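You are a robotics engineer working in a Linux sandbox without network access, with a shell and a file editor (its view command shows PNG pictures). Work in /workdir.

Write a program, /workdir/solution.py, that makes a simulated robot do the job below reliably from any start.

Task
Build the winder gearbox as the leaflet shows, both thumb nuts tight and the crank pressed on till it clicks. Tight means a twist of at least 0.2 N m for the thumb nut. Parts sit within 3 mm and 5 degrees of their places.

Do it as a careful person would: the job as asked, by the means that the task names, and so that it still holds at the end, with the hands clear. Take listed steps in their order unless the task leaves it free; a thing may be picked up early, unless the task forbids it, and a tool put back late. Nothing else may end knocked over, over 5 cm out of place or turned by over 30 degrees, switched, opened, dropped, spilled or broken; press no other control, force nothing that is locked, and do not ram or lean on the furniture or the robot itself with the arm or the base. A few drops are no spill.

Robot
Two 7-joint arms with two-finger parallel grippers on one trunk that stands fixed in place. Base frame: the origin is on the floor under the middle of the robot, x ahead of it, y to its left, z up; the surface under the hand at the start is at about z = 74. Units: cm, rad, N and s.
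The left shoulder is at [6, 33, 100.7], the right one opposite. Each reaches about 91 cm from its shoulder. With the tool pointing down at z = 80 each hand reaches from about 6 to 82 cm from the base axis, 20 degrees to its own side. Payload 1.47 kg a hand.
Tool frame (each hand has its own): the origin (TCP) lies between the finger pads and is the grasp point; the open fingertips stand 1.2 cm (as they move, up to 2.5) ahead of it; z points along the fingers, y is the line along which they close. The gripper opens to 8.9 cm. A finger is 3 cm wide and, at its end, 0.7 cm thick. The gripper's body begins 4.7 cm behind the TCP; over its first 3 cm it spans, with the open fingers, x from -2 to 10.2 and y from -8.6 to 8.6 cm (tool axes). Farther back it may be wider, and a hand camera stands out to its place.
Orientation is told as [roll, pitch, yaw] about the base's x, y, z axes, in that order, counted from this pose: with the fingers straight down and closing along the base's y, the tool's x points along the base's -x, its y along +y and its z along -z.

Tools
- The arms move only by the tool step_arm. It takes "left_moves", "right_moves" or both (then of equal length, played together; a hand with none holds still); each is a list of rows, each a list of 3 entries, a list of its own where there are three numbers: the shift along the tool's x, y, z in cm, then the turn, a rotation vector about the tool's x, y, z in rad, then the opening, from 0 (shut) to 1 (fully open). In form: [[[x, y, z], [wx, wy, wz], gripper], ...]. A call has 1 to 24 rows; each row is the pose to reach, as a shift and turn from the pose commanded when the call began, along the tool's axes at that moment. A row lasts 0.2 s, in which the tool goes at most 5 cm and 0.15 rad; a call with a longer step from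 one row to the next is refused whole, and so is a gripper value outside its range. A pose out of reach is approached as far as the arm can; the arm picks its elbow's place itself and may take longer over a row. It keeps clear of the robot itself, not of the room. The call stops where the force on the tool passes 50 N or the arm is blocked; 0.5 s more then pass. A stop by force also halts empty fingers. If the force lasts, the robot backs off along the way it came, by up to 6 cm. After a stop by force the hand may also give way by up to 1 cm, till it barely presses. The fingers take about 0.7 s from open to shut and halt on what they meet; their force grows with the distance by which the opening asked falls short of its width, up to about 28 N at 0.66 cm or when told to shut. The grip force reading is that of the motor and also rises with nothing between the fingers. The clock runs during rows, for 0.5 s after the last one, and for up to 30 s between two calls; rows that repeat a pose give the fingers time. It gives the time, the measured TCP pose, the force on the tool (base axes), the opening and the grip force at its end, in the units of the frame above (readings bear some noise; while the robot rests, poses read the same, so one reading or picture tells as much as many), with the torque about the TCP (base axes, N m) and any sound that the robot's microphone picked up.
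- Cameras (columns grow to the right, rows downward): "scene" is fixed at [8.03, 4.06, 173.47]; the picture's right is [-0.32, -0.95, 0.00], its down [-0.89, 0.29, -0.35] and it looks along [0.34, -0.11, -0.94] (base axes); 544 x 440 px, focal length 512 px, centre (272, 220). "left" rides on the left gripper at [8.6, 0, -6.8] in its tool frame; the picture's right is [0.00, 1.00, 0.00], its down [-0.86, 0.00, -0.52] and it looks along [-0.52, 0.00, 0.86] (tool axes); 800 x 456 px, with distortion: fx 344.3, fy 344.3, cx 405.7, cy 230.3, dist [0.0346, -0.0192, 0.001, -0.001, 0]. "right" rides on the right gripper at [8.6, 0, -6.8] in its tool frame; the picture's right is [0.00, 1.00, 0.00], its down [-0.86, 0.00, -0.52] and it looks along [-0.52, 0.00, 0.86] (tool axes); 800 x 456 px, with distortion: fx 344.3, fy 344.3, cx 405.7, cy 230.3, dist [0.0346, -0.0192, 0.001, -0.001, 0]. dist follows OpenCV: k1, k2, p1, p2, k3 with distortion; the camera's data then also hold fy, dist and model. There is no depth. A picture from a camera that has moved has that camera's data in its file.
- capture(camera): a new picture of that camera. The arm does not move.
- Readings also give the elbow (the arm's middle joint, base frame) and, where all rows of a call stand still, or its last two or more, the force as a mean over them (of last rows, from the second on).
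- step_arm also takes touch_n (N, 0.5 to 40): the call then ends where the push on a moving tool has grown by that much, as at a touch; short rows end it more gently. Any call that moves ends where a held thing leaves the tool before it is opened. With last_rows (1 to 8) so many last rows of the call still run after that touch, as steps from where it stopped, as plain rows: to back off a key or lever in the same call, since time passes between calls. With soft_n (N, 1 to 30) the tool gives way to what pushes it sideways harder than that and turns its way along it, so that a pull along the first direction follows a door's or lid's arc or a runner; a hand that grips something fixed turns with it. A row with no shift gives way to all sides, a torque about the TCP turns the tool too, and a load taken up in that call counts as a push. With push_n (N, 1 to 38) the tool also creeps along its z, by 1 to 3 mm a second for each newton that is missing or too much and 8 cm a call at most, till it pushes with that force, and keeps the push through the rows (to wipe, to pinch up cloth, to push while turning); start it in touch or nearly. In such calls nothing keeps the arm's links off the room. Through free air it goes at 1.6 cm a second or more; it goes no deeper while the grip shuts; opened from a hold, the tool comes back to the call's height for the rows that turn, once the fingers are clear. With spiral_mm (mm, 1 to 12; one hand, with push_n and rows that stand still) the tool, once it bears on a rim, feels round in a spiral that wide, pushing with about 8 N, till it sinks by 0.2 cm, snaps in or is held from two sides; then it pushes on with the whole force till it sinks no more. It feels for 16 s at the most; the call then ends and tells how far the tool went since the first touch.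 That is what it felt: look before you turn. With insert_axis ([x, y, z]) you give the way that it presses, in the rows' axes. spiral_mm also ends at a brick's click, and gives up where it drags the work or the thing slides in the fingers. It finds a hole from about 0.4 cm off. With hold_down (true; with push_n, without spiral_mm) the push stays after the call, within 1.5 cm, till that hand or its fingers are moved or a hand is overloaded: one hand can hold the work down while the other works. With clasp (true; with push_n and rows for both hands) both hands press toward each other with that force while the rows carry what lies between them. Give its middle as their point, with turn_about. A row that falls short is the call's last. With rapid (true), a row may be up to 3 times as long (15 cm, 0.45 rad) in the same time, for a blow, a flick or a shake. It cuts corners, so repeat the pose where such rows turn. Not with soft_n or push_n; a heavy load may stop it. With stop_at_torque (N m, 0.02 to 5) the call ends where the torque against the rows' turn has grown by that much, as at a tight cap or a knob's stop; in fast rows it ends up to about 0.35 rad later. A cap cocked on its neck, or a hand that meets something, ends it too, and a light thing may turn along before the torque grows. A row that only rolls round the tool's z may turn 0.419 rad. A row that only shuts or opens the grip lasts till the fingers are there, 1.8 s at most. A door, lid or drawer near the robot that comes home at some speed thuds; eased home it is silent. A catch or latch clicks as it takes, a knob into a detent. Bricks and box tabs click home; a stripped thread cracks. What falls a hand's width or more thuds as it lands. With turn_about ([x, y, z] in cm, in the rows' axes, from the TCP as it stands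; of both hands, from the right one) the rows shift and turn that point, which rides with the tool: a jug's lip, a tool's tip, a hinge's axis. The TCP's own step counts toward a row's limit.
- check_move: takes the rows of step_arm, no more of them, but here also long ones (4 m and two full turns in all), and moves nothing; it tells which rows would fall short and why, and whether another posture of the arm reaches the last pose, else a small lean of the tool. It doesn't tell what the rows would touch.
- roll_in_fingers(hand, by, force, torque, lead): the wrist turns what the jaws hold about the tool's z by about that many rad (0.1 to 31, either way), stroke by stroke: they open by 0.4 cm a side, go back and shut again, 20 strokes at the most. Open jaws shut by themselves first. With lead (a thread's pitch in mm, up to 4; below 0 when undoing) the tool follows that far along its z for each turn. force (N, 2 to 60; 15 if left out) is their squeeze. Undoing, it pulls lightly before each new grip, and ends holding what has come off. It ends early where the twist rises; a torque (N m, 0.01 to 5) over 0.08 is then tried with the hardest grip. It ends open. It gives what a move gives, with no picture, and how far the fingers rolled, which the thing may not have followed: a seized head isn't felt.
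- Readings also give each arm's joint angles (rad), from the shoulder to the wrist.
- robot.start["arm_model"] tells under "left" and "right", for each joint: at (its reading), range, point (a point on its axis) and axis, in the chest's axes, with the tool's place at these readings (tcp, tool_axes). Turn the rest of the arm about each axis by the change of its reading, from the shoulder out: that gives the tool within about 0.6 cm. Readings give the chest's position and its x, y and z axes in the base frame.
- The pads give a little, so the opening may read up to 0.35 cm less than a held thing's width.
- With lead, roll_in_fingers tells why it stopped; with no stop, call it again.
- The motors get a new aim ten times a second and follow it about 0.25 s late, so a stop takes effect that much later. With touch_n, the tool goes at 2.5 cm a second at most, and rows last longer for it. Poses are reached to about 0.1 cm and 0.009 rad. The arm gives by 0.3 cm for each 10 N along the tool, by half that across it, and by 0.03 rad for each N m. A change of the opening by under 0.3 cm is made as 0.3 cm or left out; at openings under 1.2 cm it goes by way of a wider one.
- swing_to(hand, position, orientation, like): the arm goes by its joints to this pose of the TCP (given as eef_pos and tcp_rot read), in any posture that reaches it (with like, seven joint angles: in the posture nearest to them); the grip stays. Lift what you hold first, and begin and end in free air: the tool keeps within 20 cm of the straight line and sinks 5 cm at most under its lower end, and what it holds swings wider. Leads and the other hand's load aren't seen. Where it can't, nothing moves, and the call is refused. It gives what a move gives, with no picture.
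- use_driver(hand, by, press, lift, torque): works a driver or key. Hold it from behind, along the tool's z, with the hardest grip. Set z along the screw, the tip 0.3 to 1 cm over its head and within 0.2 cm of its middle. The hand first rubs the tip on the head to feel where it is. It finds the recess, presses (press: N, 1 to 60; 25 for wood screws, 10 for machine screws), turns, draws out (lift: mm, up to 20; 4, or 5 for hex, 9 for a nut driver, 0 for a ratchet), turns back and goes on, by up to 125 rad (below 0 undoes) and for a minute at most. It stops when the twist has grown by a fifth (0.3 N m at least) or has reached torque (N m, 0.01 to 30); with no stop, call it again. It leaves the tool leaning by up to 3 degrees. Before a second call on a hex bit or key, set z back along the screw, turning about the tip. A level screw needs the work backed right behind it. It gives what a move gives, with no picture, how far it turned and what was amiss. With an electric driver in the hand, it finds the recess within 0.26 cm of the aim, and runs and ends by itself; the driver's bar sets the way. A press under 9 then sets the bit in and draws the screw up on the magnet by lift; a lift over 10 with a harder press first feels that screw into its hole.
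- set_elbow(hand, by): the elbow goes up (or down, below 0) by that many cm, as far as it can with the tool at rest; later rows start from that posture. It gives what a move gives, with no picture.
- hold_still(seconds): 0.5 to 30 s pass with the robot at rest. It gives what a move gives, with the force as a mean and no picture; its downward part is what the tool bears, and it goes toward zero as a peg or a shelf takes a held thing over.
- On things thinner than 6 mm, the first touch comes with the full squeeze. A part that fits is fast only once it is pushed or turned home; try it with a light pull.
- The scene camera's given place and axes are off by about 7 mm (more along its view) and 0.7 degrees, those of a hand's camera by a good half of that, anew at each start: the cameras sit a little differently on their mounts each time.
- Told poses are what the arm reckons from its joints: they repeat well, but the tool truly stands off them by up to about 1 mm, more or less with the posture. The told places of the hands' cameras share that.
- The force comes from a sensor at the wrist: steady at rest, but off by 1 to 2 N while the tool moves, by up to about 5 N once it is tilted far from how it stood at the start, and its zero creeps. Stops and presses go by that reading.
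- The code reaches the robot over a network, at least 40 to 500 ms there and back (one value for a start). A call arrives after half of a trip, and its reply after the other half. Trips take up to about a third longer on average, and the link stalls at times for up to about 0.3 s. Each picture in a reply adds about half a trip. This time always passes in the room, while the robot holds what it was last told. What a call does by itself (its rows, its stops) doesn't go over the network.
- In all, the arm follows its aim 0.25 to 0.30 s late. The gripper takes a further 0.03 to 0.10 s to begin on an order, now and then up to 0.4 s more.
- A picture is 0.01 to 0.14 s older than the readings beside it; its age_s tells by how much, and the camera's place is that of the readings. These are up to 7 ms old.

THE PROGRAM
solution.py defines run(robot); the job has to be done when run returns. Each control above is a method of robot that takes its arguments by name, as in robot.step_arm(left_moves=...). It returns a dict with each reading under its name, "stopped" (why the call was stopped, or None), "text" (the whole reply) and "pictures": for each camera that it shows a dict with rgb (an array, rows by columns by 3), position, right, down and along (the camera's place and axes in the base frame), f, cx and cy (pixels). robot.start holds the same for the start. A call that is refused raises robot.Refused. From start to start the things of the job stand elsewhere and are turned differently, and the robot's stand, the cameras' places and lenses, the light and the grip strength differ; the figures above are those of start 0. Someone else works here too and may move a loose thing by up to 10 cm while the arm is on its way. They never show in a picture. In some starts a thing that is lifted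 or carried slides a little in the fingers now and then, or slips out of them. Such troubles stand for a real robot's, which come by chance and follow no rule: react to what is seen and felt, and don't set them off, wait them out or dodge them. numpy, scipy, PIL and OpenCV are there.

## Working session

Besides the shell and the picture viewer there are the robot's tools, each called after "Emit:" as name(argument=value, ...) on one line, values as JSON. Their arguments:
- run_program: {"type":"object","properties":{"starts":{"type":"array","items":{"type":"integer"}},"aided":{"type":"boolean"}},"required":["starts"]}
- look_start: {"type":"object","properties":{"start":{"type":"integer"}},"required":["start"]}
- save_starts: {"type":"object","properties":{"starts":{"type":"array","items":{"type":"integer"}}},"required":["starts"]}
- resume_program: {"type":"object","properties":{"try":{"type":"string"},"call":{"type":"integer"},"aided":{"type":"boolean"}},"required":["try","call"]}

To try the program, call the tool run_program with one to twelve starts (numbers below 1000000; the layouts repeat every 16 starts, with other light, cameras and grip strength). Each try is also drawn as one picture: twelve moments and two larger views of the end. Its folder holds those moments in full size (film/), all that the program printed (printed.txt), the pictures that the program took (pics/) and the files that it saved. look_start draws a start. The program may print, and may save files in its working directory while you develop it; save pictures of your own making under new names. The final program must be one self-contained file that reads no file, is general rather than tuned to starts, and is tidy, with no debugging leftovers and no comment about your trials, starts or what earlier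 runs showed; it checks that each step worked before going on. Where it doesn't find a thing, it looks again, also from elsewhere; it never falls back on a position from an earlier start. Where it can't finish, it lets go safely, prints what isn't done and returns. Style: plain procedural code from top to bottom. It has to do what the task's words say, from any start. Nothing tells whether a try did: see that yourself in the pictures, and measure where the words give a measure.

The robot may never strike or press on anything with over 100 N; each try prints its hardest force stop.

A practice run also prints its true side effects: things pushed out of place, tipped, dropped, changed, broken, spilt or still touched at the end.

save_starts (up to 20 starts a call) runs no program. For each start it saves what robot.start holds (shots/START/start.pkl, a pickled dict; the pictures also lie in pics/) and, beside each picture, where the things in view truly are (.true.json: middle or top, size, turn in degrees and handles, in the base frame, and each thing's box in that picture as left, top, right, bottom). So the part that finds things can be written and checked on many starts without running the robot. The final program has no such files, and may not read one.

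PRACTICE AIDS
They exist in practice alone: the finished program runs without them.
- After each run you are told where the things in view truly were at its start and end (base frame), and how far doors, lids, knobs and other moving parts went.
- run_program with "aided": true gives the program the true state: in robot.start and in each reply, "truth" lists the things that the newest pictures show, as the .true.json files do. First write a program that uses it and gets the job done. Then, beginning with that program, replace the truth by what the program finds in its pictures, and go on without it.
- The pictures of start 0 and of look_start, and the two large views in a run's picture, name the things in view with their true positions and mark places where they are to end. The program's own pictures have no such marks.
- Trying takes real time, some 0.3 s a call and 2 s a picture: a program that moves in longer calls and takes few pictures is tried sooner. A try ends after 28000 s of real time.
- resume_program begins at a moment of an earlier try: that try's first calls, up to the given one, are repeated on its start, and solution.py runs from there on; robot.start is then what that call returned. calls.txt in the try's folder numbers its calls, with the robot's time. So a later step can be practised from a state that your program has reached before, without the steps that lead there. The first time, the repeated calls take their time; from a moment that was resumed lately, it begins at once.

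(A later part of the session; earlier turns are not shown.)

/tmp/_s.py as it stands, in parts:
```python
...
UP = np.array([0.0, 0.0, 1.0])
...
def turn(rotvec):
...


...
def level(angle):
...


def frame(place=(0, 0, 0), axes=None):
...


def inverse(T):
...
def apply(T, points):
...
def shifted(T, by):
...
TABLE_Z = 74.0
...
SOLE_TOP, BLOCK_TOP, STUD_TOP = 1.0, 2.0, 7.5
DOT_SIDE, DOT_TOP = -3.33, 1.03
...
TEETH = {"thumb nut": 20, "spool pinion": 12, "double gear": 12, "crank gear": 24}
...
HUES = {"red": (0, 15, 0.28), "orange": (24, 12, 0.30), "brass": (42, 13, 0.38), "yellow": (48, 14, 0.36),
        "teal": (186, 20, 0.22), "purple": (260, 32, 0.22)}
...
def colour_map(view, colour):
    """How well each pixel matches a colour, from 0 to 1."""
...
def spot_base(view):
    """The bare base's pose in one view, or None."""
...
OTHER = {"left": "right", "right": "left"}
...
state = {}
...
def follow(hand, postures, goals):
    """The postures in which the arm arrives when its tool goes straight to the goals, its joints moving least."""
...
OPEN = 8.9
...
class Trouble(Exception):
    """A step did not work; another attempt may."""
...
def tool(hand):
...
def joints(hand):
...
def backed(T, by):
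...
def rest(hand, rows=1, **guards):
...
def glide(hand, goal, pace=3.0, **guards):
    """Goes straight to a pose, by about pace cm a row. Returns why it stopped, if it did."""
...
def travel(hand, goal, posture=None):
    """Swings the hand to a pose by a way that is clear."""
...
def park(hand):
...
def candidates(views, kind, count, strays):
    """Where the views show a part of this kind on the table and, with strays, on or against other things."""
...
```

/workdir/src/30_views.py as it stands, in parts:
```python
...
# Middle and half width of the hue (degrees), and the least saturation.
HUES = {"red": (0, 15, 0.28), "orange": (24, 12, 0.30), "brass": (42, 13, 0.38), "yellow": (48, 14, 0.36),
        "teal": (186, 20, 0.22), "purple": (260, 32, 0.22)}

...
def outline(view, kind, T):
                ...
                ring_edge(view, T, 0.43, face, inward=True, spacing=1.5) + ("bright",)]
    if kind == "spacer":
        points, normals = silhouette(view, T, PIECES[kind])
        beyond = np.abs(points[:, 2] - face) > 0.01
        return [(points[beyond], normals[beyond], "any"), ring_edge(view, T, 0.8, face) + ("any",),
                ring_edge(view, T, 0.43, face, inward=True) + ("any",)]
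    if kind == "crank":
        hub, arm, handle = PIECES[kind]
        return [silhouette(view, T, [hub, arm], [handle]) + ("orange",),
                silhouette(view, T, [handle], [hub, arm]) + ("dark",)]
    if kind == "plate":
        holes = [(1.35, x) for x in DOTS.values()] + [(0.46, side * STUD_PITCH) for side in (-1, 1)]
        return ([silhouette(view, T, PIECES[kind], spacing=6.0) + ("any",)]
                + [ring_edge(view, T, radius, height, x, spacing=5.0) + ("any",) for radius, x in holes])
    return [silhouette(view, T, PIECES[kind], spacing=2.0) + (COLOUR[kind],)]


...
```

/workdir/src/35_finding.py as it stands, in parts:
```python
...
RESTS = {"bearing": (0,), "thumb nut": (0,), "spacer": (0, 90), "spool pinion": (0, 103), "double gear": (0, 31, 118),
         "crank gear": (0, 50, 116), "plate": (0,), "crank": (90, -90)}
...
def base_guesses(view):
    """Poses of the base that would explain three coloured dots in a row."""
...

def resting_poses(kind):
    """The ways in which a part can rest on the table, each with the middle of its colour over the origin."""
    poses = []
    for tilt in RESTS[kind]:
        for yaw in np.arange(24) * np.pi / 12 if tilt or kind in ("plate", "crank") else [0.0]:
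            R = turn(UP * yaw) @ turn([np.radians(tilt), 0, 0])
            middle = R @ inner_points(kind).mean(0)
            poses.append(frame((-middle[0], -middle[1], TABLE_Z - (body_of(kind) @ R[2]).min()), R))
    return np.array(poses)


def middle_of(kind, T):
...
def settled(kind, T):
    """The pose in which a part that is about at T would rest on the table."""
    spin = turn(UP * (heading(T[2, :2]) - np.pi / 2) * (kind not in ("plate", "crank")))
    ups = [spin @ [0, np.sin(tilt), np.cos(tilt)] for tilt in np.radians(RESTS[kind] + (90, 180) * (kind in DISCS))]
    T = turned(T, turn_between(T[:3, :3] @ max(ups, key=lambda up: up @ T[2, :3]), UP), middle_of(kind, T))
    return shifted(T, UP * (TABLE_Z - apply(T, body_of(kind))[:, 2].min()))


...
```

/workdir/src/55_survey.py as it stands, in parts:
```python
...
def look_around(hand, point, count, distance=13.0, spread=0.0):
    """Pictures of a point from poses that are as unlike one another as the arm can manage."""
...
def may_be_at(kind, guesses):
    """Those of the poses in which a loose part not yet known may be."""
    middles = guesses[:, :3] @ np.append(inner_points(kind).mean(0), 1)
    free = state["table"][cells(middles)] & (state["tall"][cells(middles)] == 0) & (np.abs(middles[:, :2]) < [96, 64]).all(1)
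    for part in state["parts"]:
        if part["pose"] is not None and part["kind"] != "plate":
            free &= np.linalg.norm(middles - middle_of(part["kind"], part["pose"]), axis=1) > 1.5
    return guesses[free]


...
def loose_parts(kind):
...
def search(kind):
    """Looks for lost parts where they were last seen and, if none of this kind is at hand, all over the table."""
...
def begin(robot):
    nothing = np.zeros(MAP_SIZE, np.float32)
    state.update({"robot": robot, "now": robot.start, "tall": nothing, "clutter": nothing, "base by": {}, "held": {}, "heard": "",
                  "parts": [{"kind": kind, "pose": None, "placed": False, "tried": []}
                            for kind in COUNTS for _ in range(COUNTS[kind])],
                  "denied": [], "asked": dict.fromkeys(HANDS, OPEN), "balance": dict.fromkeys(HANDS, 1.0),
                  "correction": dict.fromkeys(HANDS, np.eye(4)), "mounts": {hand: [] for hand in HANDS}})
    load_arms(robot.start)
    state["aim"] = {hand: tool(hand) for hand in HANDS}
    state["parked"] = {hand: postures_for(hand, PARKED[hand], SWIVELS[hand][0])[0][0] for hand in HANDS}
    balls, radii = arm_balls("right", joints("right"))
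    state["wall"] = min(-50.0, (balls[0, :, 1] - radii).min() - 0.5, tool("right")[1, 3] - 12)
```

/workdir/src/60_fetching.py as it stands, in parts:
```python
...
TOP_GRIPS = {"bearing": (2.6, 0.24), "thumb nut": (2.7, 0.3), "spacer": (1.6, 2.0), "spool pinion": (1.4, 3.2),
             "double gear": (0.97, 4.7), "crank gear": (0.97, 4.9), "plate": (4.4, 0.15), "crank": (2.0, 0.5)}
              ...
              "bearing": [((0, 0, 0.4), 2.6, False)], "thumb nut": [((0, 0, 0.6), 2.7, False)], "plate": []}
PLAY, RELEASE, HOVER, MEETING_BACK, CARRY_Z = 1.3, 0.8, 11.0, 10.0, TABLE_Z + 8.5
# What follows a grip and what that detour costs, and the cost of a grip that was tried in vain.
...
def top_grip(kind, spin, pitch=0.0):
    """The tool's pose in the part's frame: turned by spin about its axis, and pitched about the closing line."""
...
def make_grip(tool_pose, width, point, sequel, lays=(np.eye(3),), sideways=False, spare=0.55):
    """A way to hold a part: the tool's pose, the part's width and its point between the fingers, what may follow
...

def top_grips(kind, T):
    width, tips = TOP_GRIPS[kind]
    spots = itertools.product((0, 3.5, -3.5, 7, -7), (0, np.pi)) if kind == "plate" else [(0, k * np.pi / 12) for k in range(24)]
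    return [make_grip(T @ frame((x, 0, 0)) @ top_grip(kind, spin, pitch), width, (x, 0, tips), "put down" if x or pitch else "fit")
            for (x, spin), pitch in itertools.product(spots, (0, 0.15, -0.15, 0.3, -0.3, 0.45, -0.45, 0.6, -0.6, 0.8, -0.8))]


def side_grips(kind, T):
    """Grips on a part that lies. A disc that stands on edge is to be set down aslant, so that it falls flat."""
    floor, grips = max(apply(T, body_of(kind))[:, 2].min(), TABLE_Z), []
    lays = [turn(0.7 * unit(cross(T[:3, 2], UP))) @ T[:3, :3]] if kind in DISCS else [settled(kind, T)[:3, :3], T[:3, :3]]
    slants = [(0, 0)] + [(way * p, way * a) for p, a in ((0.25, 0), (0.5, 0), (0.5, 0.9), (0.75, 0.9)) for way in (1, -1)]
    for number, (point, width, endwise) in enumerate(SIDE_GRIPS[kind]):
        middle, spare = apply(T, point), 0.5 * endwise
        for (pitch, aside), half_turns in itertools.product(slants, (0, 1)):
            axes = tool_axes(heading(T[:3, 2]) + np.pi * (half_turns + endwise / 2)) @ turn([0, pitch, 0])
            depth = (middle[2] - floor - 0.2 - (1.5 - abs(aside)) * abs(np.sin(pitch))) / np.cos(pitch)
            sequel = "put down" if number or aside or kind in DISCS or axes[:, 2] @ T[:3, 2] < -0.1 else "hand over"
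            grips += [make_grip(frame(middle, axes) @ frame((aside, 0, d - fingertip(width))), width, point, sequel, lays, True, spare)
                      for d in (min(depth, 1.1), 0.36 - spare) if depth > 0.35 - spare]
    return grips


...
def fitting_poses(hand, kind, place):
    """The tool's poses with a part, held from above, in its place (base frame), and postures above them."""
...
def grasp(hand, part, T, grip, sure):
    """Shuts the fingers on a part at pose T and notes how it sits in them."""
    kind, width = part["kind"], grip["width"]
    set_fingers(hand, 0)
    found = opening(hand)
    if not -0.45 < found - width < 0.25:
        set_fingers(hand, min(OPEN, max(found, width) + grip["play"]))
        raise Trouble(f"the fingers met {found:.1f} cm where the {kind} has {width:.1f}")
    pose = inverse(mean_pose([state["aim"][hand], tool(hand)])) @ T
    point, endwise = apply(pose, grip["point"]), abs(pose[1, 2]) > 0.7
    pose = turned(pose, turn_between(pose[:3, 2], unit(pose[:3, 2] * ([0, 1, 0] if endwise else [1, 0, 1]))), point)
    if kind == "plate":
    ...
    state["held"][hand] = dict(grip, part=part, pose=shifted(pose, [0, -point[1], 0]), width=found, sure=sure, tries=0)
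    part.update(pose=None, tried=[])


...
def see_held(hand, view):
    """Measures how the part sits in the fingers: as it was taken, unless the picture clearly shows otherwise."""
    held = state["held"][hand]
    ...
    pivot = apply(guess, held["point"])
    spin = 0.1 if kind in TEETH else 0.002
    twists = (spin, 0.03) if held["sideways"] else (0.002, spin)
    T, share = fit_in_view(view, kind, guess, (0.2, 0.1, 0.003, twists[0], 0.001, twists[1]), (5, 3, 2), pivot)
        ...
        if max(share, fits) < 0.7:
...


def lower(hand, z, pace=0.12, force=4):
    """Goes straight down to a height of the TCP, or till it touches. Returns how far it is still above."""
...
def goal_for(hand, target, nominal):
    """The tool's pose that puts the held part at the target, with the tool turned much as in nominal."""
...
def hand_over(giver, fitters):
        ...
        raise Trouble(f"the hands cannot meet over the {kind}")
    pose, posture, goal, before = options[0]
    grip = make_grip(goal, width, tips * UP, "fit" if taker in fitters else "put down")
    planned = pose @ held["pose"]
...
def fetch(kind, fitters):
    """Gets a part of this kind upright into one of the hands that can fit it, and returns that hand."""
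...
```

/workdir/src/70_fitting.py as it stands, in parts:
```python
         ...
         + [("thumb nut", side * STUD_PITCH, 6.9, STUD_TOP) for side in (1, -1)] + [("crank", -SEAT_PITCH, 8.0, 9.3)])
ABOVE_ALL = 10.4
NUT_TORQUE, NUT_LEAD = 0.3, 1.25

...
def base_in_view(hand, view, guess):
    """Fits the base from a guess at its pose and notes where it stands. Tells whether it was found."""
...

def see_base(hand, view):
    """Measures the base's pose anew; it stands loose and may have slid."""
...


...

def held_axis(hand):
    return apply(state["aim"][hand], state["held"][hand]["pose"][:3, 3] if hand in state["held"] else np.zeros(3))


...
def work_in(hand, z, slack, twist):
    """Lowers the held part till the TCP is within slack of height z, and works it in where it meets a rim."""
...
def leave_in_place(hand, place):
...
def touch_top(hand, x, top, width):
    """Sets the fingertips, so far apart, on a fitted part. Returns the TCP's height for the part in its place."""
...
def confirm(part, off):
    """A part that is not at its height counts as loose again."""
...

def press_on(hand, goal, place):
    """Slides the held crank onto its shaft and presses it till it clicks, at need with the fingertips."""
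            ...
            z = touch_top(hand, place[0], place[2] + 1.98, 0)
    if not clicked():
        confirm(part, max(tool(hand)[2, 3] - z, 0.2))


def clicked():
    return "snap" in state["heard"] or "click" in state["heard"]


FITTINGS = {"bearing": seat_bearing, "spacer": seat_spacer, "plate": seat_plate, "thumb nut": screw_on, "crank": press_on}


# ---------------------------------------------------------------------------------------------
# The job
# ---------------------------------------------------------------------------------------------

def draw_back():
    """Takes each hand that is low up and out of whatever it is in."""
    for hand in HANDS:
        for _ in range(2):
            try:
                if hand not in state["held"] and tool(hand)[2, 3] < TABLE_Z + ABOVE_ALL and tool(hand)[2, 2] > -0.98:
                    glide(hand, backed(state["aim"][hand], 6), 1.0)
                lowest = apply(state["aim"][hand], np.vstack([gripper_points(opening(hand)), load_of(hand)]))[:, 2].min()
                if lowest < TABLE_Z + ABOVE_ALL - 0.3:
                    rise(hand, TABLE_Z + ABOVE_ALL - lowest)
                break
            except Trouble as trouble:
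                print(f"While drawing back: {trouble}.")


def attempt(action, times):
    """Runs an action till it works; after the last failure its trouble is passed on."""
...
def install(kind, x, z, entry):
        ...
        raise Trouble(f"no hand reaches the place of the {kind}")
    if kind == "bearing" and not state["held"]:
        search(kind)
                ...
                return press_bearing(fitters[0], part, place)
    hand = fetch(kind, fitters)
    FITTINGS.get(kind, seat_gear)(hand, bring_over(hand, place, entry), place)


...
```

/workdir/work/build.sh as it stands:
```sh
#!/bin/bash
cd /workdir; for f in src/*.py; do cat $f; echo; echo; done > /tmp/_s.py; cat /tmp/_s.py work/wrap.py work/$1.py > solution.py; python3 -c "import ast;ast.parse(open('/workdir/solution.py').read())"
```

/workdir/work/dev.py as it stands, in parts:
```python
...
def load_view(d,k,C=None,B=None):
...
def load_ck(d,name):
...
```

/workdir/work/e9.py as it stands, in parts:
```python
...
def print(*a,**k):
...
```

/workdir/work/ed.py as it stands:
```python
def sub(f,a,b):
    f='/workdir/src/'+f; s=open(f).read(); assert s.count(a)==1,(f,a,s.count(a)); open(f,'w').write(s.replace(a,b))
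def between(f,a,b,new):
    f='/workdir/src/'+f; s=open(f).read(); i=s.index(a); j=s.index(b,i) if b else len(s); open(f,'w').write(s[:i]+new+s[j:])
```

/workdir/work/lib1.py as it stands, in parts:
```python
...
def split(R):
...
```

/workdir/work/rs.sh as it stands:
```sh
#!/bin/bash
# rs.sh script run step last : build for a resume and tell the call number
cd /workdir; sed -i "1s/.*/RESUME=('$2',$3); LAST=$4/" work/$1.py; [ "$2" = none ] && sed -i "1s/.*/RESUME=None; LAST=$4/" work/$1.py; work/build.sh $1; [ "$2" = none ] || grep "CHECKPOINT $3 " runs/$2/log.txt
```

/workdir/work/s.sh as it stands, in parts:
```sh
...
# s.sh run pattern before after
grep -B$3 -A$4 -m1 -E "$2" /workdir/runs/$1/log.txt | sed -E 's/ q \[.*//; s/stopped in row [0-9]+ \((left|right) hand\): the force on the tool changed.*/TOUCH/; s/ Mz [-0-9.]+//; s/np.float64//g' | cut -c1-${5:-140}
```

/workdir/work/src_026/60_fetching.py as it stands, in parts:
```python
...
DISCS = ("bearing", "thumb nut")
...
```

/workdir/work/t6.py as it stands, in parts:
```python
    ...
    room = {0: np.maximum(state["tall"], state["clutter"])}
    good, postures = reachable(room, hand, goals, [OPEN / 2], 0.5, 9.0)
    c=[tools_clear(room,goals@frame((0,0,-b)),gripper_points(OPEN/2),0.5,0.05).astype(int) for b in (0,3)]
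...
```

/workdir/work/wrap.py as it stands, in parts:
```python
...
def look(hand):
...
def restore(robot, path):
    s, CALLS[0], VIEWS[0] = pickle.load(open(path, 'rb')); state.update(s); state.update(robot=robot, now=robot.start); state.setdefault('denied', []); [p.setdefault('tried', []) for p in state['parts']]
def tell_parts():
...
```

```bash
cd /workdir && for s in 34 36 42 43; do echo == $s; awk '/CHECKPOINT 14 /{f=1} f' runs/032_start$s/log.txt | grep -E -B3 -A2 "heard" | sed -E 's/ q \[.*//; s/stopped in row [0-9]+ \((left|right) hand\): the force on the tool changed.*/TOUCH/; s/ Mz [-0-9.]+//; s/np.float64//g' | cut -c1-230 | tail -7; done; for s in 32 33 34 35 36 37 39 40 41 42 43; do echo == $s; awk '/CHECKPOINT 14 /{f=1} f' runs/032_start$s/log.txt | grep -E "^>>|PICK|HAND|PUT|FIT|heard" | sed -E 's/ q \[.*//; s/.*heard/heard/' | cut -c1-150 | uniq -c | head -14; done
```

```text
== 34
  #486 1154s step r [58.35, -13.3, 86.62] [0.0, 0.003, -1.569] F [0.4, 1.4, 0.4] w 0.0   
  #487 1155s step r [58.34, -13.3, 87.09] [0.0, 0.003, -1.567] F [0.1, 1.3, 0.3] w 0.0 {'touch_n': 4}  
  #488 1158s step r [58.42, -13.29, 86.58] [0.0, 0.003, -1.567] F [0.0, 1.6, 0.8] w 0.0 {'touch_n': 3} TOUCH
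  #489 1163s step r [58.51, -13.19, 86.45] [0.005, 0.003, -1.567] F [-8.3, -0.2, 24.0] w 0.0 {'touch_n': 28}  heard: snap
  #490 1164s step r [58.45, -13.24, 86.46] [0.002, 0.005, -1.567] F [-1.3, 1.9, 6.7] w 0.0   
  #491 1165s step r [58.43, -13.24, 86.46] [0.0, 0.002, -1.568] F [-1.1, 2.2, 6.0] w 0.0   
== 36
  #492 1044s step r [53.37, -13.33, 86.68] [0.004, 0.0, -1.583] F [0.6, 0.5, -0.7] w 0.0   
  #493 1045s step r [53.36, -13.37, 87.08] [0.005, 0.0, -1.583] F [0.7, 0.6, -0.7] w 0.0 {'touch_n': 4}  
  #494 1047s step r [53.41, -13.36, 86.61] [0.004, -0.002, -1.583] F [0.8, 0.4, -0.2] w 0.0 {'touch_n': 3} TOUCH
  #495 1052s step r [53.63, -13.4, 86.47] [0.012, -0.005, -1.585] F [-6.3, -4.9, 23.8] w 0.0 {'touch_n': 28}  heard: snap
  #496 1053s step r [53.5, -13.35, 86.47] [0.009, -0.003, -1.585] F [0.3, -0.9, 6.3] w 0.0   
  #497 1054s step r [53.43, -13.38, 86.48] [0.004, 0.0, -1.585] F [0.9, -0.4, 5.5] w 0.0   
== 42
  #500 1189s step r [53.3, -3.32, 86.6] [0.004, 0.002, -1.569] F [0.8, 0.7, 0.4] w 0.0   
  #501 1190s step r [53.4, -3.45, 87.14] [0.004, 0.002, -1.569] F [0.6, 0.1, 0.9] w 0.0 {'touch_n': 4}  
  #502 1193s step r [53.41, -3.43, 86.53] [0.004, 0.002, -1.569] F [0.9, 0.5, 1.7] w 0.0 {'touch_n': 3} TOUCH
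  #503 1198s step r [53.62, -3.47, 86.38] [0.01, 0.002, -1.571] F [-4.9, -5.2, 24.2] w 0.0 {'touch_n': 28}  heard: snap
  #504 1199s step r [53.48, -3.44, 86.4] [0.005, 0.0, -1.569] F [0.2, -0.8, 6.4] w 0.0   
  #505 1200s step r [53.42, -3.42, 86.44] [-0.002, 0.002, -1.573] F [1.4, -0.7, 5.6] w 0.0   
== 43
  #627 1302s step r [63.44, -3.25, 86.54] [0.003, 0.003, -1.564] F [-0.9, 1.4, 1.9] w 1.95   
  #628 1303s step r [63.41, -3.29, 87.09] [0.003, 0.005, -1.564] F [0.0, 2.0, -1.5] w 1.95 {'touch_n': 4}  
  #629 1305s step r [63.5, -3.31, 87.0] [0.003, 0.007, -1.564] F [-0.3, 1.0, -1.3] w 1.95 {'touch_n': 3} TOUCH
  #630 1310s step r [63.53, -3.15, 86.31] [0.005, 0.012, -1.562] F [-5.4, 0.2, 17.4] w 1.95 {'touch_n': 28}  heard: snap
  #631 1312s step r [63.49, -3.2, 86.33] [0.005, 0.012, -1.562] F [-0.6, 2.4, 0.8] w 1.95   
  #632 1312s step r [63.42, -3.2, 86.3] [0.005, 0.0, -1.56] F [1.6, 5.1, -0.1] w 1.95   
== 32
      1 PICK crank [35.162 29.862 74.972] [-0.998  0.067 -0.006] -1.638 left hand over (4.2, 0, 3.9) 0.7 3.07 [0. 0. 0.]
      1 HAND OVER
      1 FIT crank [-3.63  0.    8.  ] right
      1 heard: snap
      1 >> The gearbox is built: both thumb nuts are tight and the crank has clicked.
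== 33
      1 PICK crank [49.146 -4.729 74.781] [-0.99   0.135 -0.03 ] -1.706 right hand over (4.2, 0, 3.9) 1.6 3.01 [0. 0. 0.]
      1 HAND OVER
      1 FIT crank [-3.63  0.    8.  ] left
      1 >> Trouble: the crank is 0.2 cm off its height.
      1 PICK crank [58.495 -8.287 82.2  ] [0. 0. 1.] -1.576 right fit (0, 0, 0.5) 8.7 2.09 [-0.  0.  0.]
      1 >> Trouble: the fingers met something at the crank.
      1 PICK crank [58.365 -8.176 81.82 ] [-0.02  -0.022  1.   ] -1.587 right fit (0, 0, 0.5) 9.0 2.6 [ 0.022 -0.02   0.   ]
      1 >> Trouble: the fingers met something at the crank.
      1 PICK crank [58.415 -8.373 82.134] [ 0.02  -0.006  1.   ] -1.584 right fit (0, 0, 0.5) 9.0 1.56 [0.006 0.02  0.   ]
      1 FIT crank [-3.63  0.    8.  ] right
      1 heard: snap
      1 >> The gearbox is built: both thumb nuts are tight and the crank has clicked.
== 34
      1 PICK crank [37.701 -2.39  75.093] [ 0.808 -0.589 -0.007] 0.942 left hand over (4.2, 0, 3.9) 1.4 2.51 [0. 0. 0.]
      1 HAND OVER
      1 FIT crank [-3.63  0.    8.  ] right
      1 heard: snap
      1 >> The gearbox is built: both thumb nuts are tight and the crank has clicked.
== 35
      1 PICK crank [48.294 32.708 75.08 ] [-0.999  0.027 -0.027] -1.597 left hand over (4.2, 0, 3.9) 1.1 3.11 [0. 0. 0.]
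      1 HAND OVER
      1 FIT crank [-3.63  0.    8.  ] right
      1 >> Trouble: the crank is 0.2 cm off its height.
      1 PICK crank [58.503 -3.284 82.2  ] [ 0. -0.  1.] -1.57 right fit (0, 0, 0.5) 8.6 -1.31 [0. 0. 0.]
      1 >> Trouble: the crank is not where it was.
      1 PICK crank [69.062  2.827 75.   ] [ 0.976 -0.219  0.001] -1.791 right hand over (4.2, 0, 3.9) 3.9 2.92 [-0.055 -0.244  0.   ]
      1 >> Trouble: the crank is not where it was.
      1 PICK crank [69.042  2.816 75.002] [ 0.976 -0.219 -0.001] -1.792 left put down (0, 0, 0.99) 13.2 -1.79 [0. 0. 0.]
      1 >> Trouble: the crank is not where it was.
      7 >> Trouble: no crank is to be had.
      1 PICK crank [ 71.173 -18.351  74.99 ] [-0.937  0.35  -0.001] -1.929 right hand over (4.2, 0, 3.9) 1.4 2.78 [0. 0. 0.]
      1 >> Trouble: the crank is not where it was.
      1 >> Not fitted: crank.
== 36
      1 PICK crank [70.279  0.771 75.058] [-0.98  -0.196 -0.012] -1.373 right hand over (4.2, 0, 3.9) 2.2 -2.94 [0. 0. 0.]
      1 HAND OVER
      1 FIT crank [-3.63  0.    8.  ] left
      1 >> Trouble: the crank is 0.2 cm off its height.
      1 PICK crank [ 53.338 -13.423  82.2  ] [ 0. -0.  1.] -1.583 right fit (0, 0, 0.5) 8.4 2.08 [0. 0. 0.]
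      1 >> Trouble: the fingers met something at the crank.
      1 PICK crank [ 53.229 -13.41   81.997] [ 0.002 -0.017  1.   ] -1.588 right fit (0, 0, 0.5) 8.6 1.55 [0.017 0.002 0.   ]
      1 FIT crank [-3.63  0.    8.  ] right
      1 heard: snap
      1 >> The gearbox is built: both thumb nuts are tight and the crank has clicked.
== 37
      1 PICK crank [46.715 13.235 75.269] [ 0.294 -0.956  0.013] 0.297 left hand over (4.2, 0, 3.9) 5.0 -1.27 [0. 0. 0.]
      1 HAND OVER
      1 FIT crank [-3.63  0.    8.  ] right
      1 heard: snap
      1 >> The gearbox is built: both thumb nuts are tight and the crank has clicked.
== 39
      1 PICK crank [50.576  3.545 75.012] [ 0.89  -0.455 -0.008] 1.099 left hand over (4.2, 0, 3.9) 1.7 2.67 [0. 0. 0.]
      1 HAND OVER
      1 >> Trouble: the right camera does not find the crank in the other hand.
      1 HAND OVER
      1 >> Trouble: the right camera does not find the crank in the other hand.
      1 PUT DOWN
      1 PICK crank [ 53.554 -14.944  75.   ] [-0.839 -0.544  0.   ] -0.996 left hand over (4.2, 0, 3.9) 0.8 0.57 [0. 0. 0.]
      1 >> Trouble: the right hand has no clear way.
      1 PICK crank [ 53.554 -14.944  75.   ] [-0.839 -0.544  0.   ] -0.996 right put down (0, 0, 0.99) 12.1 2.15 [0. 0. 0.]
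      1 PUT DOWN
      1 PICK crank [ 53.264 -15.122  75.   ] [-0.839 -0.544  0.   ] -0.996 left hand over (4.2, 0, 3.9) 1.1 -2.57 [0. 0. 0.]
      1 HAND OVER
      1 FIT crank [-3.63  0.    8.  ] right
      1 >> Trouble: the crank is 0.2 cm off its height.
== 40
      1 PICK crank [64.704 33.505 75.158] [-0.    -1.    -0.007] -0.0 left hand over (4.2, 0, 3.9) 1.3 -1.57 [0. 0. 0.]
      1 HAND OVER
      1 FIT crank [-3.63  0.    8.  ] right
      1 heard: snap
      1 >> The gearbox is built: both thumb nuts are tight and the crank has clicked.
== 41
      1 PICK crank [45.039 31.157 75.144] [-1.    -0.02  -0.024] -1.55 left hand over (4.2, 0, 3.9) 0.9 -3.12 [0. 0. 0.]
      1 HAND OVER
      1 >> Trouble: the crank has slipped out of the fingers.
      1 PICK crank [35.545  9.885 74.314] [0.284 0.037 0.958] 0.059 left fit (0, 0, 0.5) 3.4 1.37 [-0.038  0.288  0.   ]
      1 >> Trouble: the fingers met something at the crank.
      1 PICK crank [35.57   9.854 74.277] [0.283 0.024 0.959] 0.06 left fit (0, 0, 0.5) 3.6 0.85 [-0.024  0.287  0.   ]
      1 >> Trouble: the fingers met something at the crank.
      1 PICK crank [35.569  9.839 74.338] [0.278 0.03  0.96 ] 0.061 left fit (0, 0, 0.5) 3.8 0.32 [-0.03   0.282  0.   ]
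      1 FIT crank [-3.63  0.    8.  ] left
      1 >> Trouble: the crank does not sit in the fingers as it should.
      1 FIT crank [-3.63  0.    8.  ] left
      1 >> Trouble: the crank does not sit in the fingers as it should.
      1 FIT crank [-3.63  0.    8.  ] left
      1 >> Trouble: the crank does not sit in the fingers as it should.
== 42
      1 PICK crank [56.315 23.669 75.266] [-0.953  0.304  0.008] -1.881 left hand over (4.2, 0, 3.9) 5.3 2.83 [0. 0. 0.]
      1 >> Trouble: the fingers met something at the crank.
      1 PICK crank [56.347 23.645 75.312] [-0.95   0.31  -0.024] -1.885 left put down (0, 0, 0.99) 16.1 -1.89 [0. 0. 0.]
      1 PUT DOWN
      1 PICK crank [43.783  1.404 75.   ] [-0.951  0.309  0.   ] -1.885 right hand over (4.2, 0, 3.9) 0.2 2.83 [0. 0. 0.]
      1 HAND OVER
      1 FIT crank [-3.63  0.    8.  ] left
      1 >> Trouble: the crank is 0.2 cm off its height.
      1 PICK crank [53.333 -3.265 82.2  ] [0. 0. 1.] -1.572 right fit (0, 0, 0.5) 8.6 2.09 [-0.  0.  0.]
      1 >> Trouble: the fingers met something at the crank.
      1 PICK crank [53.304 -3.465 82.216] [ 0.005 -0.008  1.   ] -1.568 right fit (0, 0, 0.5) 8.8 1.57 [0.008 0.005 0.   ]
      1 FIT crank [-3.63  0.    8.  ] right
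      1 heard: snap
      1 >> The gearbox is built: both thumb nuts are tight and the crank has clicked.
== 43
      1 PICK crank [48.233 26.925 75.088] [0.743 0.669 0.003] 2.304 left hand over (4.2, 0, 3.9) 0.6 -2.41 [0. 0. 0.]
      1 HAND OVER
      1 >> Trouble: the right hand has no clear way.
      1 HAND OVER
      1 FIT crank [-3.63  0.    8.  ] right
      1 >> Trouble: the crank is 0.2 cm off its height.
      1 PICK crank [63.391 -3.388 82.2  ] [ 0. -0.  1.] -1.568 right fit (0, 0, 0.5) 4.8 -1.31 [0. 0. 0.]
      1 FIT crank [-3.63  0.    8.  ] right
      1 >> Trouble: the crank does not sit in the fingers as it should.
      1 FIT crank [-3.63  0.    8.  ] right
      1 >> Trouble: the crank does not sit in the fingers as it should.
      1 FIT crank [-3.63  0.    8.  ] right
      1 >> Trouble: the crank does not sit in the fingers as it should.
      1 PUT DOWN
```

```bash
cd /workdir && cat > work/t7.py <<'EOF'
exec(open('/workdir/work/dev.py').read())
import re
for d in sorted(glob.glob('/workdir/runs/032_start*')+glob.glob('/workdir/runs/02[0-9]_start*')):
    try: L=open(d+'/log.txt').read().split('\n')
    except: continue
    out=[]
    for i,l in enumerate(L):
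        m=re.match(r'  view (\d+) (\w+)',l)
        if m and any('fit crank ' in x and 'gear' not in x for x in L[i+1:i+3]) and len(out)<3:
            v=load_view(d,int(m.group(1))); mp=colour_map(v,'orange'); h,s,val=v['maps']['hsv']
            k=(mp>0.9)&(s>0.5); k[:150]=0; k[:, :300]=0; k[:,520:]=0
            k=cv2.erode(k.astype(np.uint8),np.ones((3,3)))>0
            if k.sum()>30: out.append((int(k.sum()),*np.percentile(s[k],[10,50]).round(2).tolist(),round(float(np.median(val[k])),2)))
    if out: print(d[-12:],out)
EOF
python work/t7.py | tail -40
```

```text
s/020_start0 [(6649, 0.88, 0.93, 0.5), (6681, 0.88, 0.94, 0.47), (6318, 0.74, 0.94, 0.24)]
s/021_start0 [(6830, 0.89, 0.94, 0.52), (6778, 0.83, 0.93, 0.39), (3078, 0.85, 0.89, 0.39)]
s/022_start3 [(6896, 0.88, 0.94, 0.46), (6624, 0.88, 0.96, 0.28), (2889, 0.86, 0.9, 0.32)]
/024_start13 [(2977, 0.81, 0.88, 0.23), (3046, 0.71, 0.82, 0.27), (2527, 0.85, 0.89, 0.21)]
s/024_start3 [(6822, 0.87, 0.94, 0.5), (5935, 0.84, 0.91, 0.18), (3234, 0.85, 0.9, 0.59)]
s/024_start5 [(6876, 0.83, 0.95, 0.71), (6689, 0.78, 0.91, 0.22), (3168, 0.86, 0.92, 0.54)]
s/024_start7 [(2332, 0.67, 0.89, 0.23), (2293, 0.68, 0.89, 0.25), (2490, 0.8, 0.9, 0.15)]
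s/024_start8 [(5833, 0.84, 0.94, 0.72), (5587, 0.82, 0.88, 0.19), (3273, 0.85, 0.9, 0.61)]
/025_start10 [(3762, 0.63, 0.83, 0.33), (7525, 0.83, 0.93, 0.28), (6181, 0.84, 0.88, 0.12)]
/032_start32 [(6060, 0.88, 0.94, 0.44), (5097, 0.82, 0.9, 0.14), (3152, 0.86, 0.9, 0.54)]
/032_start33 [(6151, 0.85, 0.89, 0.31), (5805, 0.75, 0.88, 0.13), (3251, 0.87, 0.94, 0.46)]
/032_start34 [(1804, 0.73, 0.9, 0.18), (1776, 0.72, 0.83, 0.19), (2398, 0.79, 0.9, 0.18)]
/032_start35 [(5606, 0.88, 0.94, 0.37), (4695, 0.68, 0.87, 0.2), (3260, 0.86, 0.92, 0.57)]
/032_start36 [(5990, 0.87, 0.92, 0.26), (4022, 0.77, 0.88, 0.17), (3025, 0.89, 0.95, 0.51)]
/032_start37 [(6165, 0.8, 0.95, 0.52), (5410, 0.78, 0.9, 0.16), (2886, 0.86, 0.91, 0.56)]
/032_start39 [(1196, 0.71, 0.91, 0.2), (1485, 0.7, 0.77, 0.26), (4419, 0.53, 0.86, 0.21)]
/032_start40 [(6789, 0.84, 0.93, 0.67), (6137, 0.8, 0.86, 0.15), (3030, 0.86, 0.91, 0.53)]
/032_start41 [(5309, 0.81, 0.91, 0.38), (7105, 0.76, 0.87, 0.27), (7105, 0.75, 0.86, 0.28)]
/032_start42 [(4580, 0.64, 0.76, 0.4), (6617, 0.87, 0.94, 0.31), (5432, 0.75, 0.88, 0.13)]
/032_start43 [(3160, 0.82, 0.89, 0.32), (2962, 0.7, 0.77, 0.26), (2790, 0.67, 0.74, 0.23)]
```

```bash
cd /workdir && cat > work/t7.py <<'EOF'
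exec(open('/workdir/work/dev.py').read())
import sys
for n in range(32,44):
    d=f'/workdir/runs/032_start{n}'; nv=load_ck(d,'0'); row=[]
    parts={p['kind']:p['pose'] for p in state['parts']}
    for p in state['parts']:
        if p['kind'] in('crank','crank gear'): p['pose']=None
    for least in (0.30,0.5):
        HUES['orange']=(24,12,least)
        vs=[load_view(d,k,state['correction'],state['balance']) for k in range(1,nv+1)]
        nb=sum(spot_base(v) is not None for v in vs)
        r=[nb]
        for kind in ('crank','crank gear'):
            c=candidates(vs,kind,1,False)
            r.append([round(float(s),2) for s,T in c[:2]]+[round(float(np.linalg.norm(c[0][1][:3,3]-parts[kind][:3,3])),2)] if c and parts[kind] is not None else None)
        row.append(r)
    print(n,*row,flush=True)
EOF
time python work/t7.py
```

```text
32 [13, [0.94, 0.34, 0.0], [0.9, 0.24, 0.0]] [13, [0.89, 0.34, 0.0], [0.89, 0.37, 0.0]]
33 [11, [0.81, 0.37, 0.0], [0.76, 0.3, 0.0]] [11, [0.79, 0.3, 0.01], [0.74, 0.34, 0.02]]
34 [14, [0.95, 0.37, 0.0], [0.79, 0.3, 0.0]] [14, [0.91, 0.36, 0.01], [0.78, 0.32, 0.01]]
35 [13, [0.95, 0.44, 0.0], [0.77, 0.33, 0.0]] [13, [0.92, 0.34, 0.0], [0.78, 0.34, 0.01]]
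36 [13, [0.93, 0.41, 0.0], [0.87, 0.3, 0.0]] [13, [0.9, 0.39, 0.0], [0.83, 0.18, 0.02]]
37 [13, [0.91, 0.31, 0.0], [0.88, 0.36, 0.0]] [12, [0.92, 0.26, 0.03], [0.81, 0.38, 0.01]]
38 [10, [0.93, 0.25, 0.0], [0.87, 0.26, 0.0]] [10, [0.91, 0.23, 0.01], [0.84, 0.34, 0.0]]
39 [12, [0.82, 0.24, 0.0], [0.7, 0.29, 0.0]] [12, [0.75, 0.25, 0.01], [0.67, 0.32, 0.02]]
40 [11, [0.9, 0.29, 0.0], [0.82, 0.34, 0.0]] [11, [0.86, 0.3, 0.01], [0.78, 0.32, 0.0]]
41 [11, [0.9, 0.28, 0.0], [0.85, 0.29, 0.0]] [10, [0.84, 0.27, 0.0], [0.83, 0.4, 0.01]]
42 [13, [0.92, 0.0], [0.75, 0.28, 0.0]] [13, [0.91, 0.03], [0.74, 0.34, 0.0]]
43 [10, [0.87, 0.31, 0.0], [0.75, 0.49, 0.0]] [10, [0.84, 0.32, 0.02], [0.76, 0.43, 0.01]]
real	2m32.224s
user	2m32.040s
sys	0m1.522s
```

```bash
cd /workdir && cp -r src work/src_032 && cat > work/p1.py <<'EOF'
exec(open('/workdir/work/ed.py').read())
# crank colour
sub('30_views.py','''HUES = {"red": (0, 15, 0.28), "orange": (24, 12, 0.30), "brass": (42, 13, 0.38), "yellow": (48, 14, 0.36),
        "teal": (186, 20, 0.22), "purple": (260, 32, 0.22)}''','''HUES = {"red": (0, 15, 0.28), "orange": (24, 12, 0.30), "vivid orange": (24, 12, 0.52), "brass": (42, 13, 0.38),
        "yellow": (48, 14, 0.36), "teal": (186, 20, 0.22), "purple": (260, 32, 0.22)}''')
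sub('30_views.py','[hub, arm], [handle]) + ("orange",)','[hub, arm], [handle]) + ("vivid orange",)')
# rests
sub('35_finding.py','''def resting_poses(kind):
    """The ways in which a part can rest on the table, each with the middle of its colour over the origin."""
    poses = []
    for tilt in RESTS[kind]:
        for yaw in np.arange(24) * np.pi / 12 if tilt or kind in ("plate", "crank") else [0.0]:
            R = turn(UP * yaw) @ turn([np.radians(tilt), 0, 0])
''','''def resting_slants(kind):
    """The turns from upright in which a part can rest. The crank may also stand on its hub and the end of its arm."""
    return [turn([np.radians(tilt), 0, 0]) for tilt in RESTS[kind]] + [turn([0, 0.29, 0])] * (kind == "crank")


def resting_poses(kind):
    """The ways in which a part can rest on the table, each with the middle of its colour over the origin."""
    poses = []
    for slant in resting_slants(kind):
        for yaw in np.arange(24) * np.pi / 12 if slant[2, 2] < 1 or kind == "plate" else [0.0]:
            R = turn(UP * yaw) @ slant
''')
sub('35_finding.py','''    ups = [spin @ [0, np.sin(tilt), np.cos(tilt)] for tilt in np.radians(RESTS[kind] + (90, 180) * (kind in DISCS))]
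''','''    ups = [spin @ up for up in [slant[2] for slant in resting_slants(kind)] + [level(np.pi / 2), -UP] * (kind in DISCS)]
''')
sub('55_survey.py','''            free &= np.linalg.norm(middles - middle_of(part["kind"], part["pose"]), axis=1) > 1.5''',
'''            least = 0.7 if part["placed"] and part["kind"] != kind else 1.5
            free &= np.linalg.norm(middles - middle_of(part["kind"], part["pose"]), axis=1) > least''')
# crank grips
between('60_fetching.py','def top_grips','def side_grips','''def top_grips(kind, T):
    """Grips along a part's axis. Only a plain one, and on the crank only one turn of it, serves to fit the part."""
    width, tips = TOP_GRIPS[kind]
    spins = (0, np.pi) if kind in ("plate", "crank") else np.arange(24) * np.pi / 12
    spots = (0, 3.5, -3.5, 7, -7) if kind == "plate" else (0,)
    return [make_grip(T @ frame((x, 0, 0)) @ top_grip(kind, spin, pitch), width, (x, 0, tips),
                      "put down" if x or pitch or (spin and kind == "crank") else "fit")
            for x, spin, pitch in itertools.product(spots, spins, (0, 0.15, -0.15, 0.3, -0.3, 0.45, -0.45, 0.6, -0.6, 0.8, -0.8))]


''')
sub('60_fetching.py','''    spin = 0.1 if kind in TEETH else 0.002
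''','''    spin = 0.1 if kind in TEETH else 0.05 if kind == "crank" and not held["sideways"] else 0.002
''')
sub('60_fetching.py','[OPEN / 2], 0.5, 9.0)','[OPEN / 2], 0.5, ABOVE_ALL - place[2])')
sub('60_fetching.py','''PLAY, RELEASE, HOVER, MEETING_BACK, CARRY_Z = 1.3, 0.8, 11.0, 10.0, TABLE_Z + 8.5''','''PLAY, RELEASE, HOVER, MEETING_BACK, CARRY_Z, ABOVE_ALL = 1.3, 0.8, 11.0, 10.0, TABLE_Z + 8.5, 10.4''')
sub('70_fitting.py','ABOVE_ALL = 10.4\n','')
sub('60_fetching.py','''    pose, posture, goal, before = options[0]
''','''    pose, posture, goal, before = options[(held["tries"] - 1) * len(options) // 3]
''')
sub('60_fetching.py','part.update(pose=None, tried=[])','part.update(pose=None, tried=[], presses=0)')
sub('55_survey.py','"placed": False, "tried": []}','"placed": False, "tried": [], "presses": 0}')
between('70_fitting.py','def see_base','def held_axis','''def find_base(hand):
    """Looks for the base from elsewhere; it stands loose and may have slid."""
    for distance in (18, 24):
        for view in look_around(hand, apply(state["base"], [0, DOT_SIDE, BLOCK_TOP]), 2, distance, 6.0):
            if any(base_in_view(hand, view, guess) for guess in [state["base by"][hand]] + base_guesses(view)):
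                return
    raise Trouble("the base is not to be seen")


def bring_beside(hand, place):
    """Carries the held part to where the camera sees both it and the base. Returns the tool's rough pose at the place."""
    kind = state["held"][hand]["part"]["kind"]
    goals, postures = fitting_poses(hand, kind, place)
    if len(goals) == 0:
        state["held"][hand]["sequel"] = "put down"
        raise Trouble(f"the {hand} hand does not reach the place of the {kind}")
    cameras = (inverse(state["base"]) @ goals @ [8.6, 0, 0, 1])[:, 0]
    k = np.argmin(np.abs(cameras) + 0.1 * np.abs(postures - joints(hand)).max(1))
    above = shifted(goal_for(hand, state["base by"][hand] @ frame(place), goals[k]), UP * (ABOVE_ALL - place[2]))
    beside = shifted(above, -state["base"][:3, 1] * (10.5 if kind == "plate" else 7.0))
    travel(hand, beside, follow(hand, follow(hand, postures[k], above)[0], beside)[0][0])
    return goals[k]


def bring_over(hand, place, entry):
    """Carries the held part to just above the height at which it enters, lined up by a picture.
    Returns the tool's pose with the part in its place."""
    for looked_around in (False, True):
        rough = bring_beside(hand, place)
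        view = look(hand)
        see_held(hand, view)
        if base_in_view(hand, view, state["base by"][hand]) or looked_around:
            break
        find_base(hand)
    goal = goal_for(hand, state["base by"][hand] @ frame(place), rough)
    glide(hand, shifted(goal, UP * (ABOVE_ALL - place[2])))
    lower(hand, goal[2, 3] + entry - place[2] + 0.35, 0.45)
    return goal


''')
between('70_fitting.py','def press_on','# ----','''def clicked():
    return "snap" in state["heard"] or "click" in state["heard"]


def press_crank(hand, part, place):
    """Presses the crank's hub with the shut fingertips till it clicks."""
    part.update(placed=True, pose=state["base"] @ frame(place))
    z = touch_top(hand, place[0], place[2] + 1.98, 0)
    for force in (30, 38):
        if not clicked() and abs(tool(hand)[2, 3] - z) < 0.6:
            rest(hand, 14, push_n=force)
            z = touch_top(hand, place[0], place[2] + 1.98, 0)
    off = tool(hand)[2, 3] - z
    confirm(part, off if clicked() else max(off, 0.3))


def seat_crank(hand, goal, place):
    state["heard"] = ""
    work_in(hand, goal[2, 3] - 0.1, 0.55, 0)
    press_crank(hand, leave_in_place(hand, place), place)


FITTINGS = {"bearing": seat_bearing, "spacer": seat_spacer, "plate": seat_plate, "thumb nut": screw_on, "crank": seat_crank}
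PRESSINGS = {"bearing": press_bearing, "crank": press_crank}


''')
between('70_fitting.py','''    if kind == "bearing" and not state["held"]:''','''    hand = fetch(kind''','''    if kind in PRESSINGS and not state["held"]:
        search(kind)
        for part in loose_parts(kind):
            if part["presses"] < 2 and np.linalg.norm(apply(inverse(state["base"]), part["pose"][:3, 3]) - place) < 0.6:
                hand = fitters[part["presses"] % len(fitters)]
                goals, postures = fitting_poses(hand, kind, place)
                part["presses"] += 1
                park(OTHER[hand])
                travel(hand, backed(goals[0], ABOVE_ALL - z), postures[0])
                return PRESSINGS[kind](hand, part, place)
''')
EOF
python work/p1.py && sed -i "s/\[p.setdefault('tried', \[\]) for p in state\['parts'\]\]/[(p.setdefault('tried', []), p.setdefault('presses', 0)) for p in state['parts']]/" work/wrap.py && grep -n "ABOVE_ALL\|see_base" src/*.py | head -20; python work/t6.py
```

```text
src/60_fetching.py:16:PLAY, RELEASE, HOVER, MEETING_BACK, CARRY_Z, ABOVE_ALL = 1.3, 0.8, 11.0, 10.0, TABLE_Z + 8.5, 10.4
src/60_fetching.py:101:    good, postures = reachable(room, hand, goals, [OPEN / 2], 0.5, ABOVE_ALL - place[2])
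src/70_fitting.py:54:    above = shifted(goal_for(hand, state["base by"][hand] @ frame(place), goals[k]), UP * (ABOVE_ALL - place[2]))
src/70_fitting.py:71:    glide(hand, shifted(goal, UP * (ABOVE_ALL - place[2])))
src/70_fitting.py:243:                if hand not in state["held"] and tool(hand)[2, 3] < TABLE_Z + ABOVE_ALL and tool(hand)[2, 2] > -0.98:
src/70_fitting.py:246:                if lowest < TABLE_Z + ABOVE_ALL - 0.3:
src/70_fitting.py:247:                    rise(hand, TABLE_Z + ABOVE_ALL - lowest)
src/70_fitting.py:279:                travel(hand, backed(goals[0], ABOVE_ALL - z), postures[0])
[68.56  -6.899 74.   ] -49.75
left [8.26, 0, 6.9] [0 0 0 0 0 0 0 0 0 0 0 0] [1 1 1 1 1 1 1 1 1 1 1 1] [0 0 0 0 0 0 0 0 0 0 0 0] [0. 0. 0. 0. 0. 0. 0. 0. 0. 0. 0. 0.]
   tall [(np.float64(72.0), 0.0), (np.float64(73.5), 0.0), (np.float64(75.0), 0.0), (np.float64(76.5), 0.0), (np.float64(78.0), 0.0), (np.float64(79.5), 0.0), (np.float64(81.0), 0.0), (np.float64(82.5), 0.0)]
left [-8.26, 0, 6.9] [0 0 0 0 0 0 0 0 0 0 0 0] [1 1 1 1 1 1 1 1 1 1 1 1] [1 1 1 1 1 1 1 1 1 1 1 1] [ 2.   2.6  3.  -2.7 -2.2 -1.6 -1.1 -0.6 -0.1  0.5  1.   1.5]
   tall [(np.float64(72.0), 0.0), (np.float64(73.5), 0.0), (np.float64(75.0), 0.0), (np.float64(76.5), 0.0), (np.float64(78.0), 0.0), (np.float64(79.5), 0.0), (np.float64(81.0), 0.0), (np.float64(82.5), 0.0)]
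right [8.26, 0, 6.9] [1 1 1 1 1 1 1 1 1 1 1 1] [1 1 1 1 1 1 1 1 1 1 1 1] [1 1 1 1 1 1 1 1 1 1 1 1] [-1.3 -1.9 -2.4 -2.9  2.8  2.3  1.8  1.3  0.8  0.2 -0.3 -0.8]
   tall [(np.float64(72.0), 0.0), (np.float64(73.5), 0.0), (np.float64(75.0), 0.0), (np.float64(76.5), 0.0), (np.float64(78.0), 0.0), (np.float64(79.5), 0.0), (np.float64(81.0), 0.0), (np.float64(82.5), 0.0)]
right [-8.26, 0, 6.9] [0 0 0 0 0 0 0 0 0 0 0 0] [1 1 1 1 1 1 1 1 1 1 1 1] [1 1 1 1 1 1 1 1 1 1 1 1] [-1.1 -1.6 -2.1 -2.6  3.   2.6  2.1  1.5  1.   0.5 -0.  -0.6]
   tall [(np.float64(72.0), 0.0), (np.float64(73.5), 0.0), (np.float64(75.0), 0.0), (np.float64(76.5), 0.0), (np.float64(78.0), 0.0), (np.float64(79.5), 0.0), (np.float64(81.0), 0.0), (np.float64(82.5), 0.0)]
27072 9024
[[ 58.5  -3.   82.3]
 [ 58.7  -7.2  82.6]
 [ 58.7  -6.7  81.2]
 [ 58.9  -6.8  81.4]
 [ 79.8  -1.4  78.3]
 [ 80.4 -10.3  78.8]]
0.8008204271286602 [58.65  -5.408 81.374] [-0.014 -0.196  0.98 ] [ 0.053 -0.979 -0.196]
0.35487791125021484 [80.434 -1.586 75.689] [ 0.68  -0.054  0.731] [-0.733 -0.055  0.678]
0.25100320451921 [59.287 -1.575 81.242] [ 0.012 -0.015  1.   ] [-0.213 -0.977 -0.012]
[[405.523  83.388]
 [406.728  79.641]
 [698.205  92.556]
 [723.785 101.724]
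 [756.274 116.437]
 [ 44.652 163.803]
 [360.485 132.491]
 [690.667 149.667]
 [409.727 215.61 ]
 [796.596 210.982]
 [743.894 235.773]
 [686.95  231.75 ]
 [708.049 243.343]
 [734.262 262.677]
 [678.318 268.091]
 [704.156 279.   ]
 [692.649 294.537]
 [397.977 309.791]
 [420.48  311.88 ]
 [664.098 320.295]
 [407.167 322.75 ]
 [641.125 326.042]
 [654.734 340.846]
 [646.414 358.414]
 [640.37  371.772]
 [758.333 396.889]
 [781.631 415.302]
 [797.643 427.714]
 [771.    443.   ]] [[756.274 116.437]
 [ 44.652 163.803]
 [409.727 215.61 ]
 [708.049 243.343]
 [734.262 262.677]
 [654.734 340.846]
 [781.631 415.302]]
[[  7.18   43.604]
 [ 15.033  44.9  ]
 [ 26.444  46.333]
 [533.03   83.07 ]
 [408.364  81.024]
 [307.175  96.194]
 [538.982  79.284]
 [352.432  89.113]
 [ 10.692  83.231]
 [ 14.286  89.286]
 [295.652  91.879]
 [  1.825 116.475]
 [ 19.471 134.414]
 [ 14.833 125.667]
 [469.583 131.583]
 [  7.    133.5  ]
 [372.539 137.519]
 [ 85.973 163.04 ]
 [  5.525 160.325]
 [ 20.149 190.104]
 [ 45.549 166.471]
 [385.622 161.414]
 [ 36.125 174.875]
 [ 42.318 184.955]
 [ 47.948 205.804]
 [ 80.    183.   ]
 [ 37.    191.5  ]
 [ 40.042 222.167]
 [ 32.833 227.833]
 [ 44.667 239.5  ]
 [ 10.583 254.   ]
 [ 99.999 389.457]
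 [361.215 437.116]] [[  7.18   43.604]
 [408.364  81.024]
 [352.432  89.113]
 [372.539 137.519]
 [ 20.149 190.104]
 [ 45.549 166.471]
 [361.215 437.116]]
[[ 10.895  12.803]
 [793.173  42.345]
 [ 16.436  70.846]
 [ 50.211  72.368]
 [387.     74.429]
 [403.114 150.604]
 [  2.506 108.034]
 [130.214 157.536]
 [706.195 294.425]
 [450.703 168.678]
 [  1.737 177.421]
 [103.851 207.007]
 [160.14  199.134]
 [137.151 204.167]
 [406.251 220.335]
 [405.569 260.725]
 [406.293 274.488]
 [133.273 291.309]
 [ 84.768 302.429]
 [154.    299.286]
 [ 74.667 307.958]
 [174.722 318.175]
 [157.927 327.439]
 [150.747 351.173]
 [ 75.571 388.143]
 [ 20.265 419.244]
 [434.154 436.359]
 [455.333 433.333]] [[ 16.436  70.846]
 [403.114 150.604]
 [103.851 207.007]
 [406.251 220.335]
 [ 84.768 302.429]
 [ 20.265 419.244]]
crank 20.184395 0.8683671 0.23849247
crank2 21.412485 0.9090587 0.18495658
floor 24.05614 0.49403435 0.32105026
floor2 27.329742 0.40717846 0.25129637
floor3 23.971941 0.3244881 0.5661723
```

```bash
cd /workdir && cat > work/p2.py <<'EOF'
exec(open('/workdir/work/ed.py').read())
sub('70_fitting.py','''    off = tool(hand)[2, 3] - z
    confirm(part, off if clicked() else max(off, 0.3))
''','''    if not clicked():
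        confirm(part, max(tool(hand)[2, 3] - z, 0.3))
''')
EOF
python work/p2.py; work/rs.sh e9 032_start38 13 15
```

```text
CHECKPOINT 13 call 435
```

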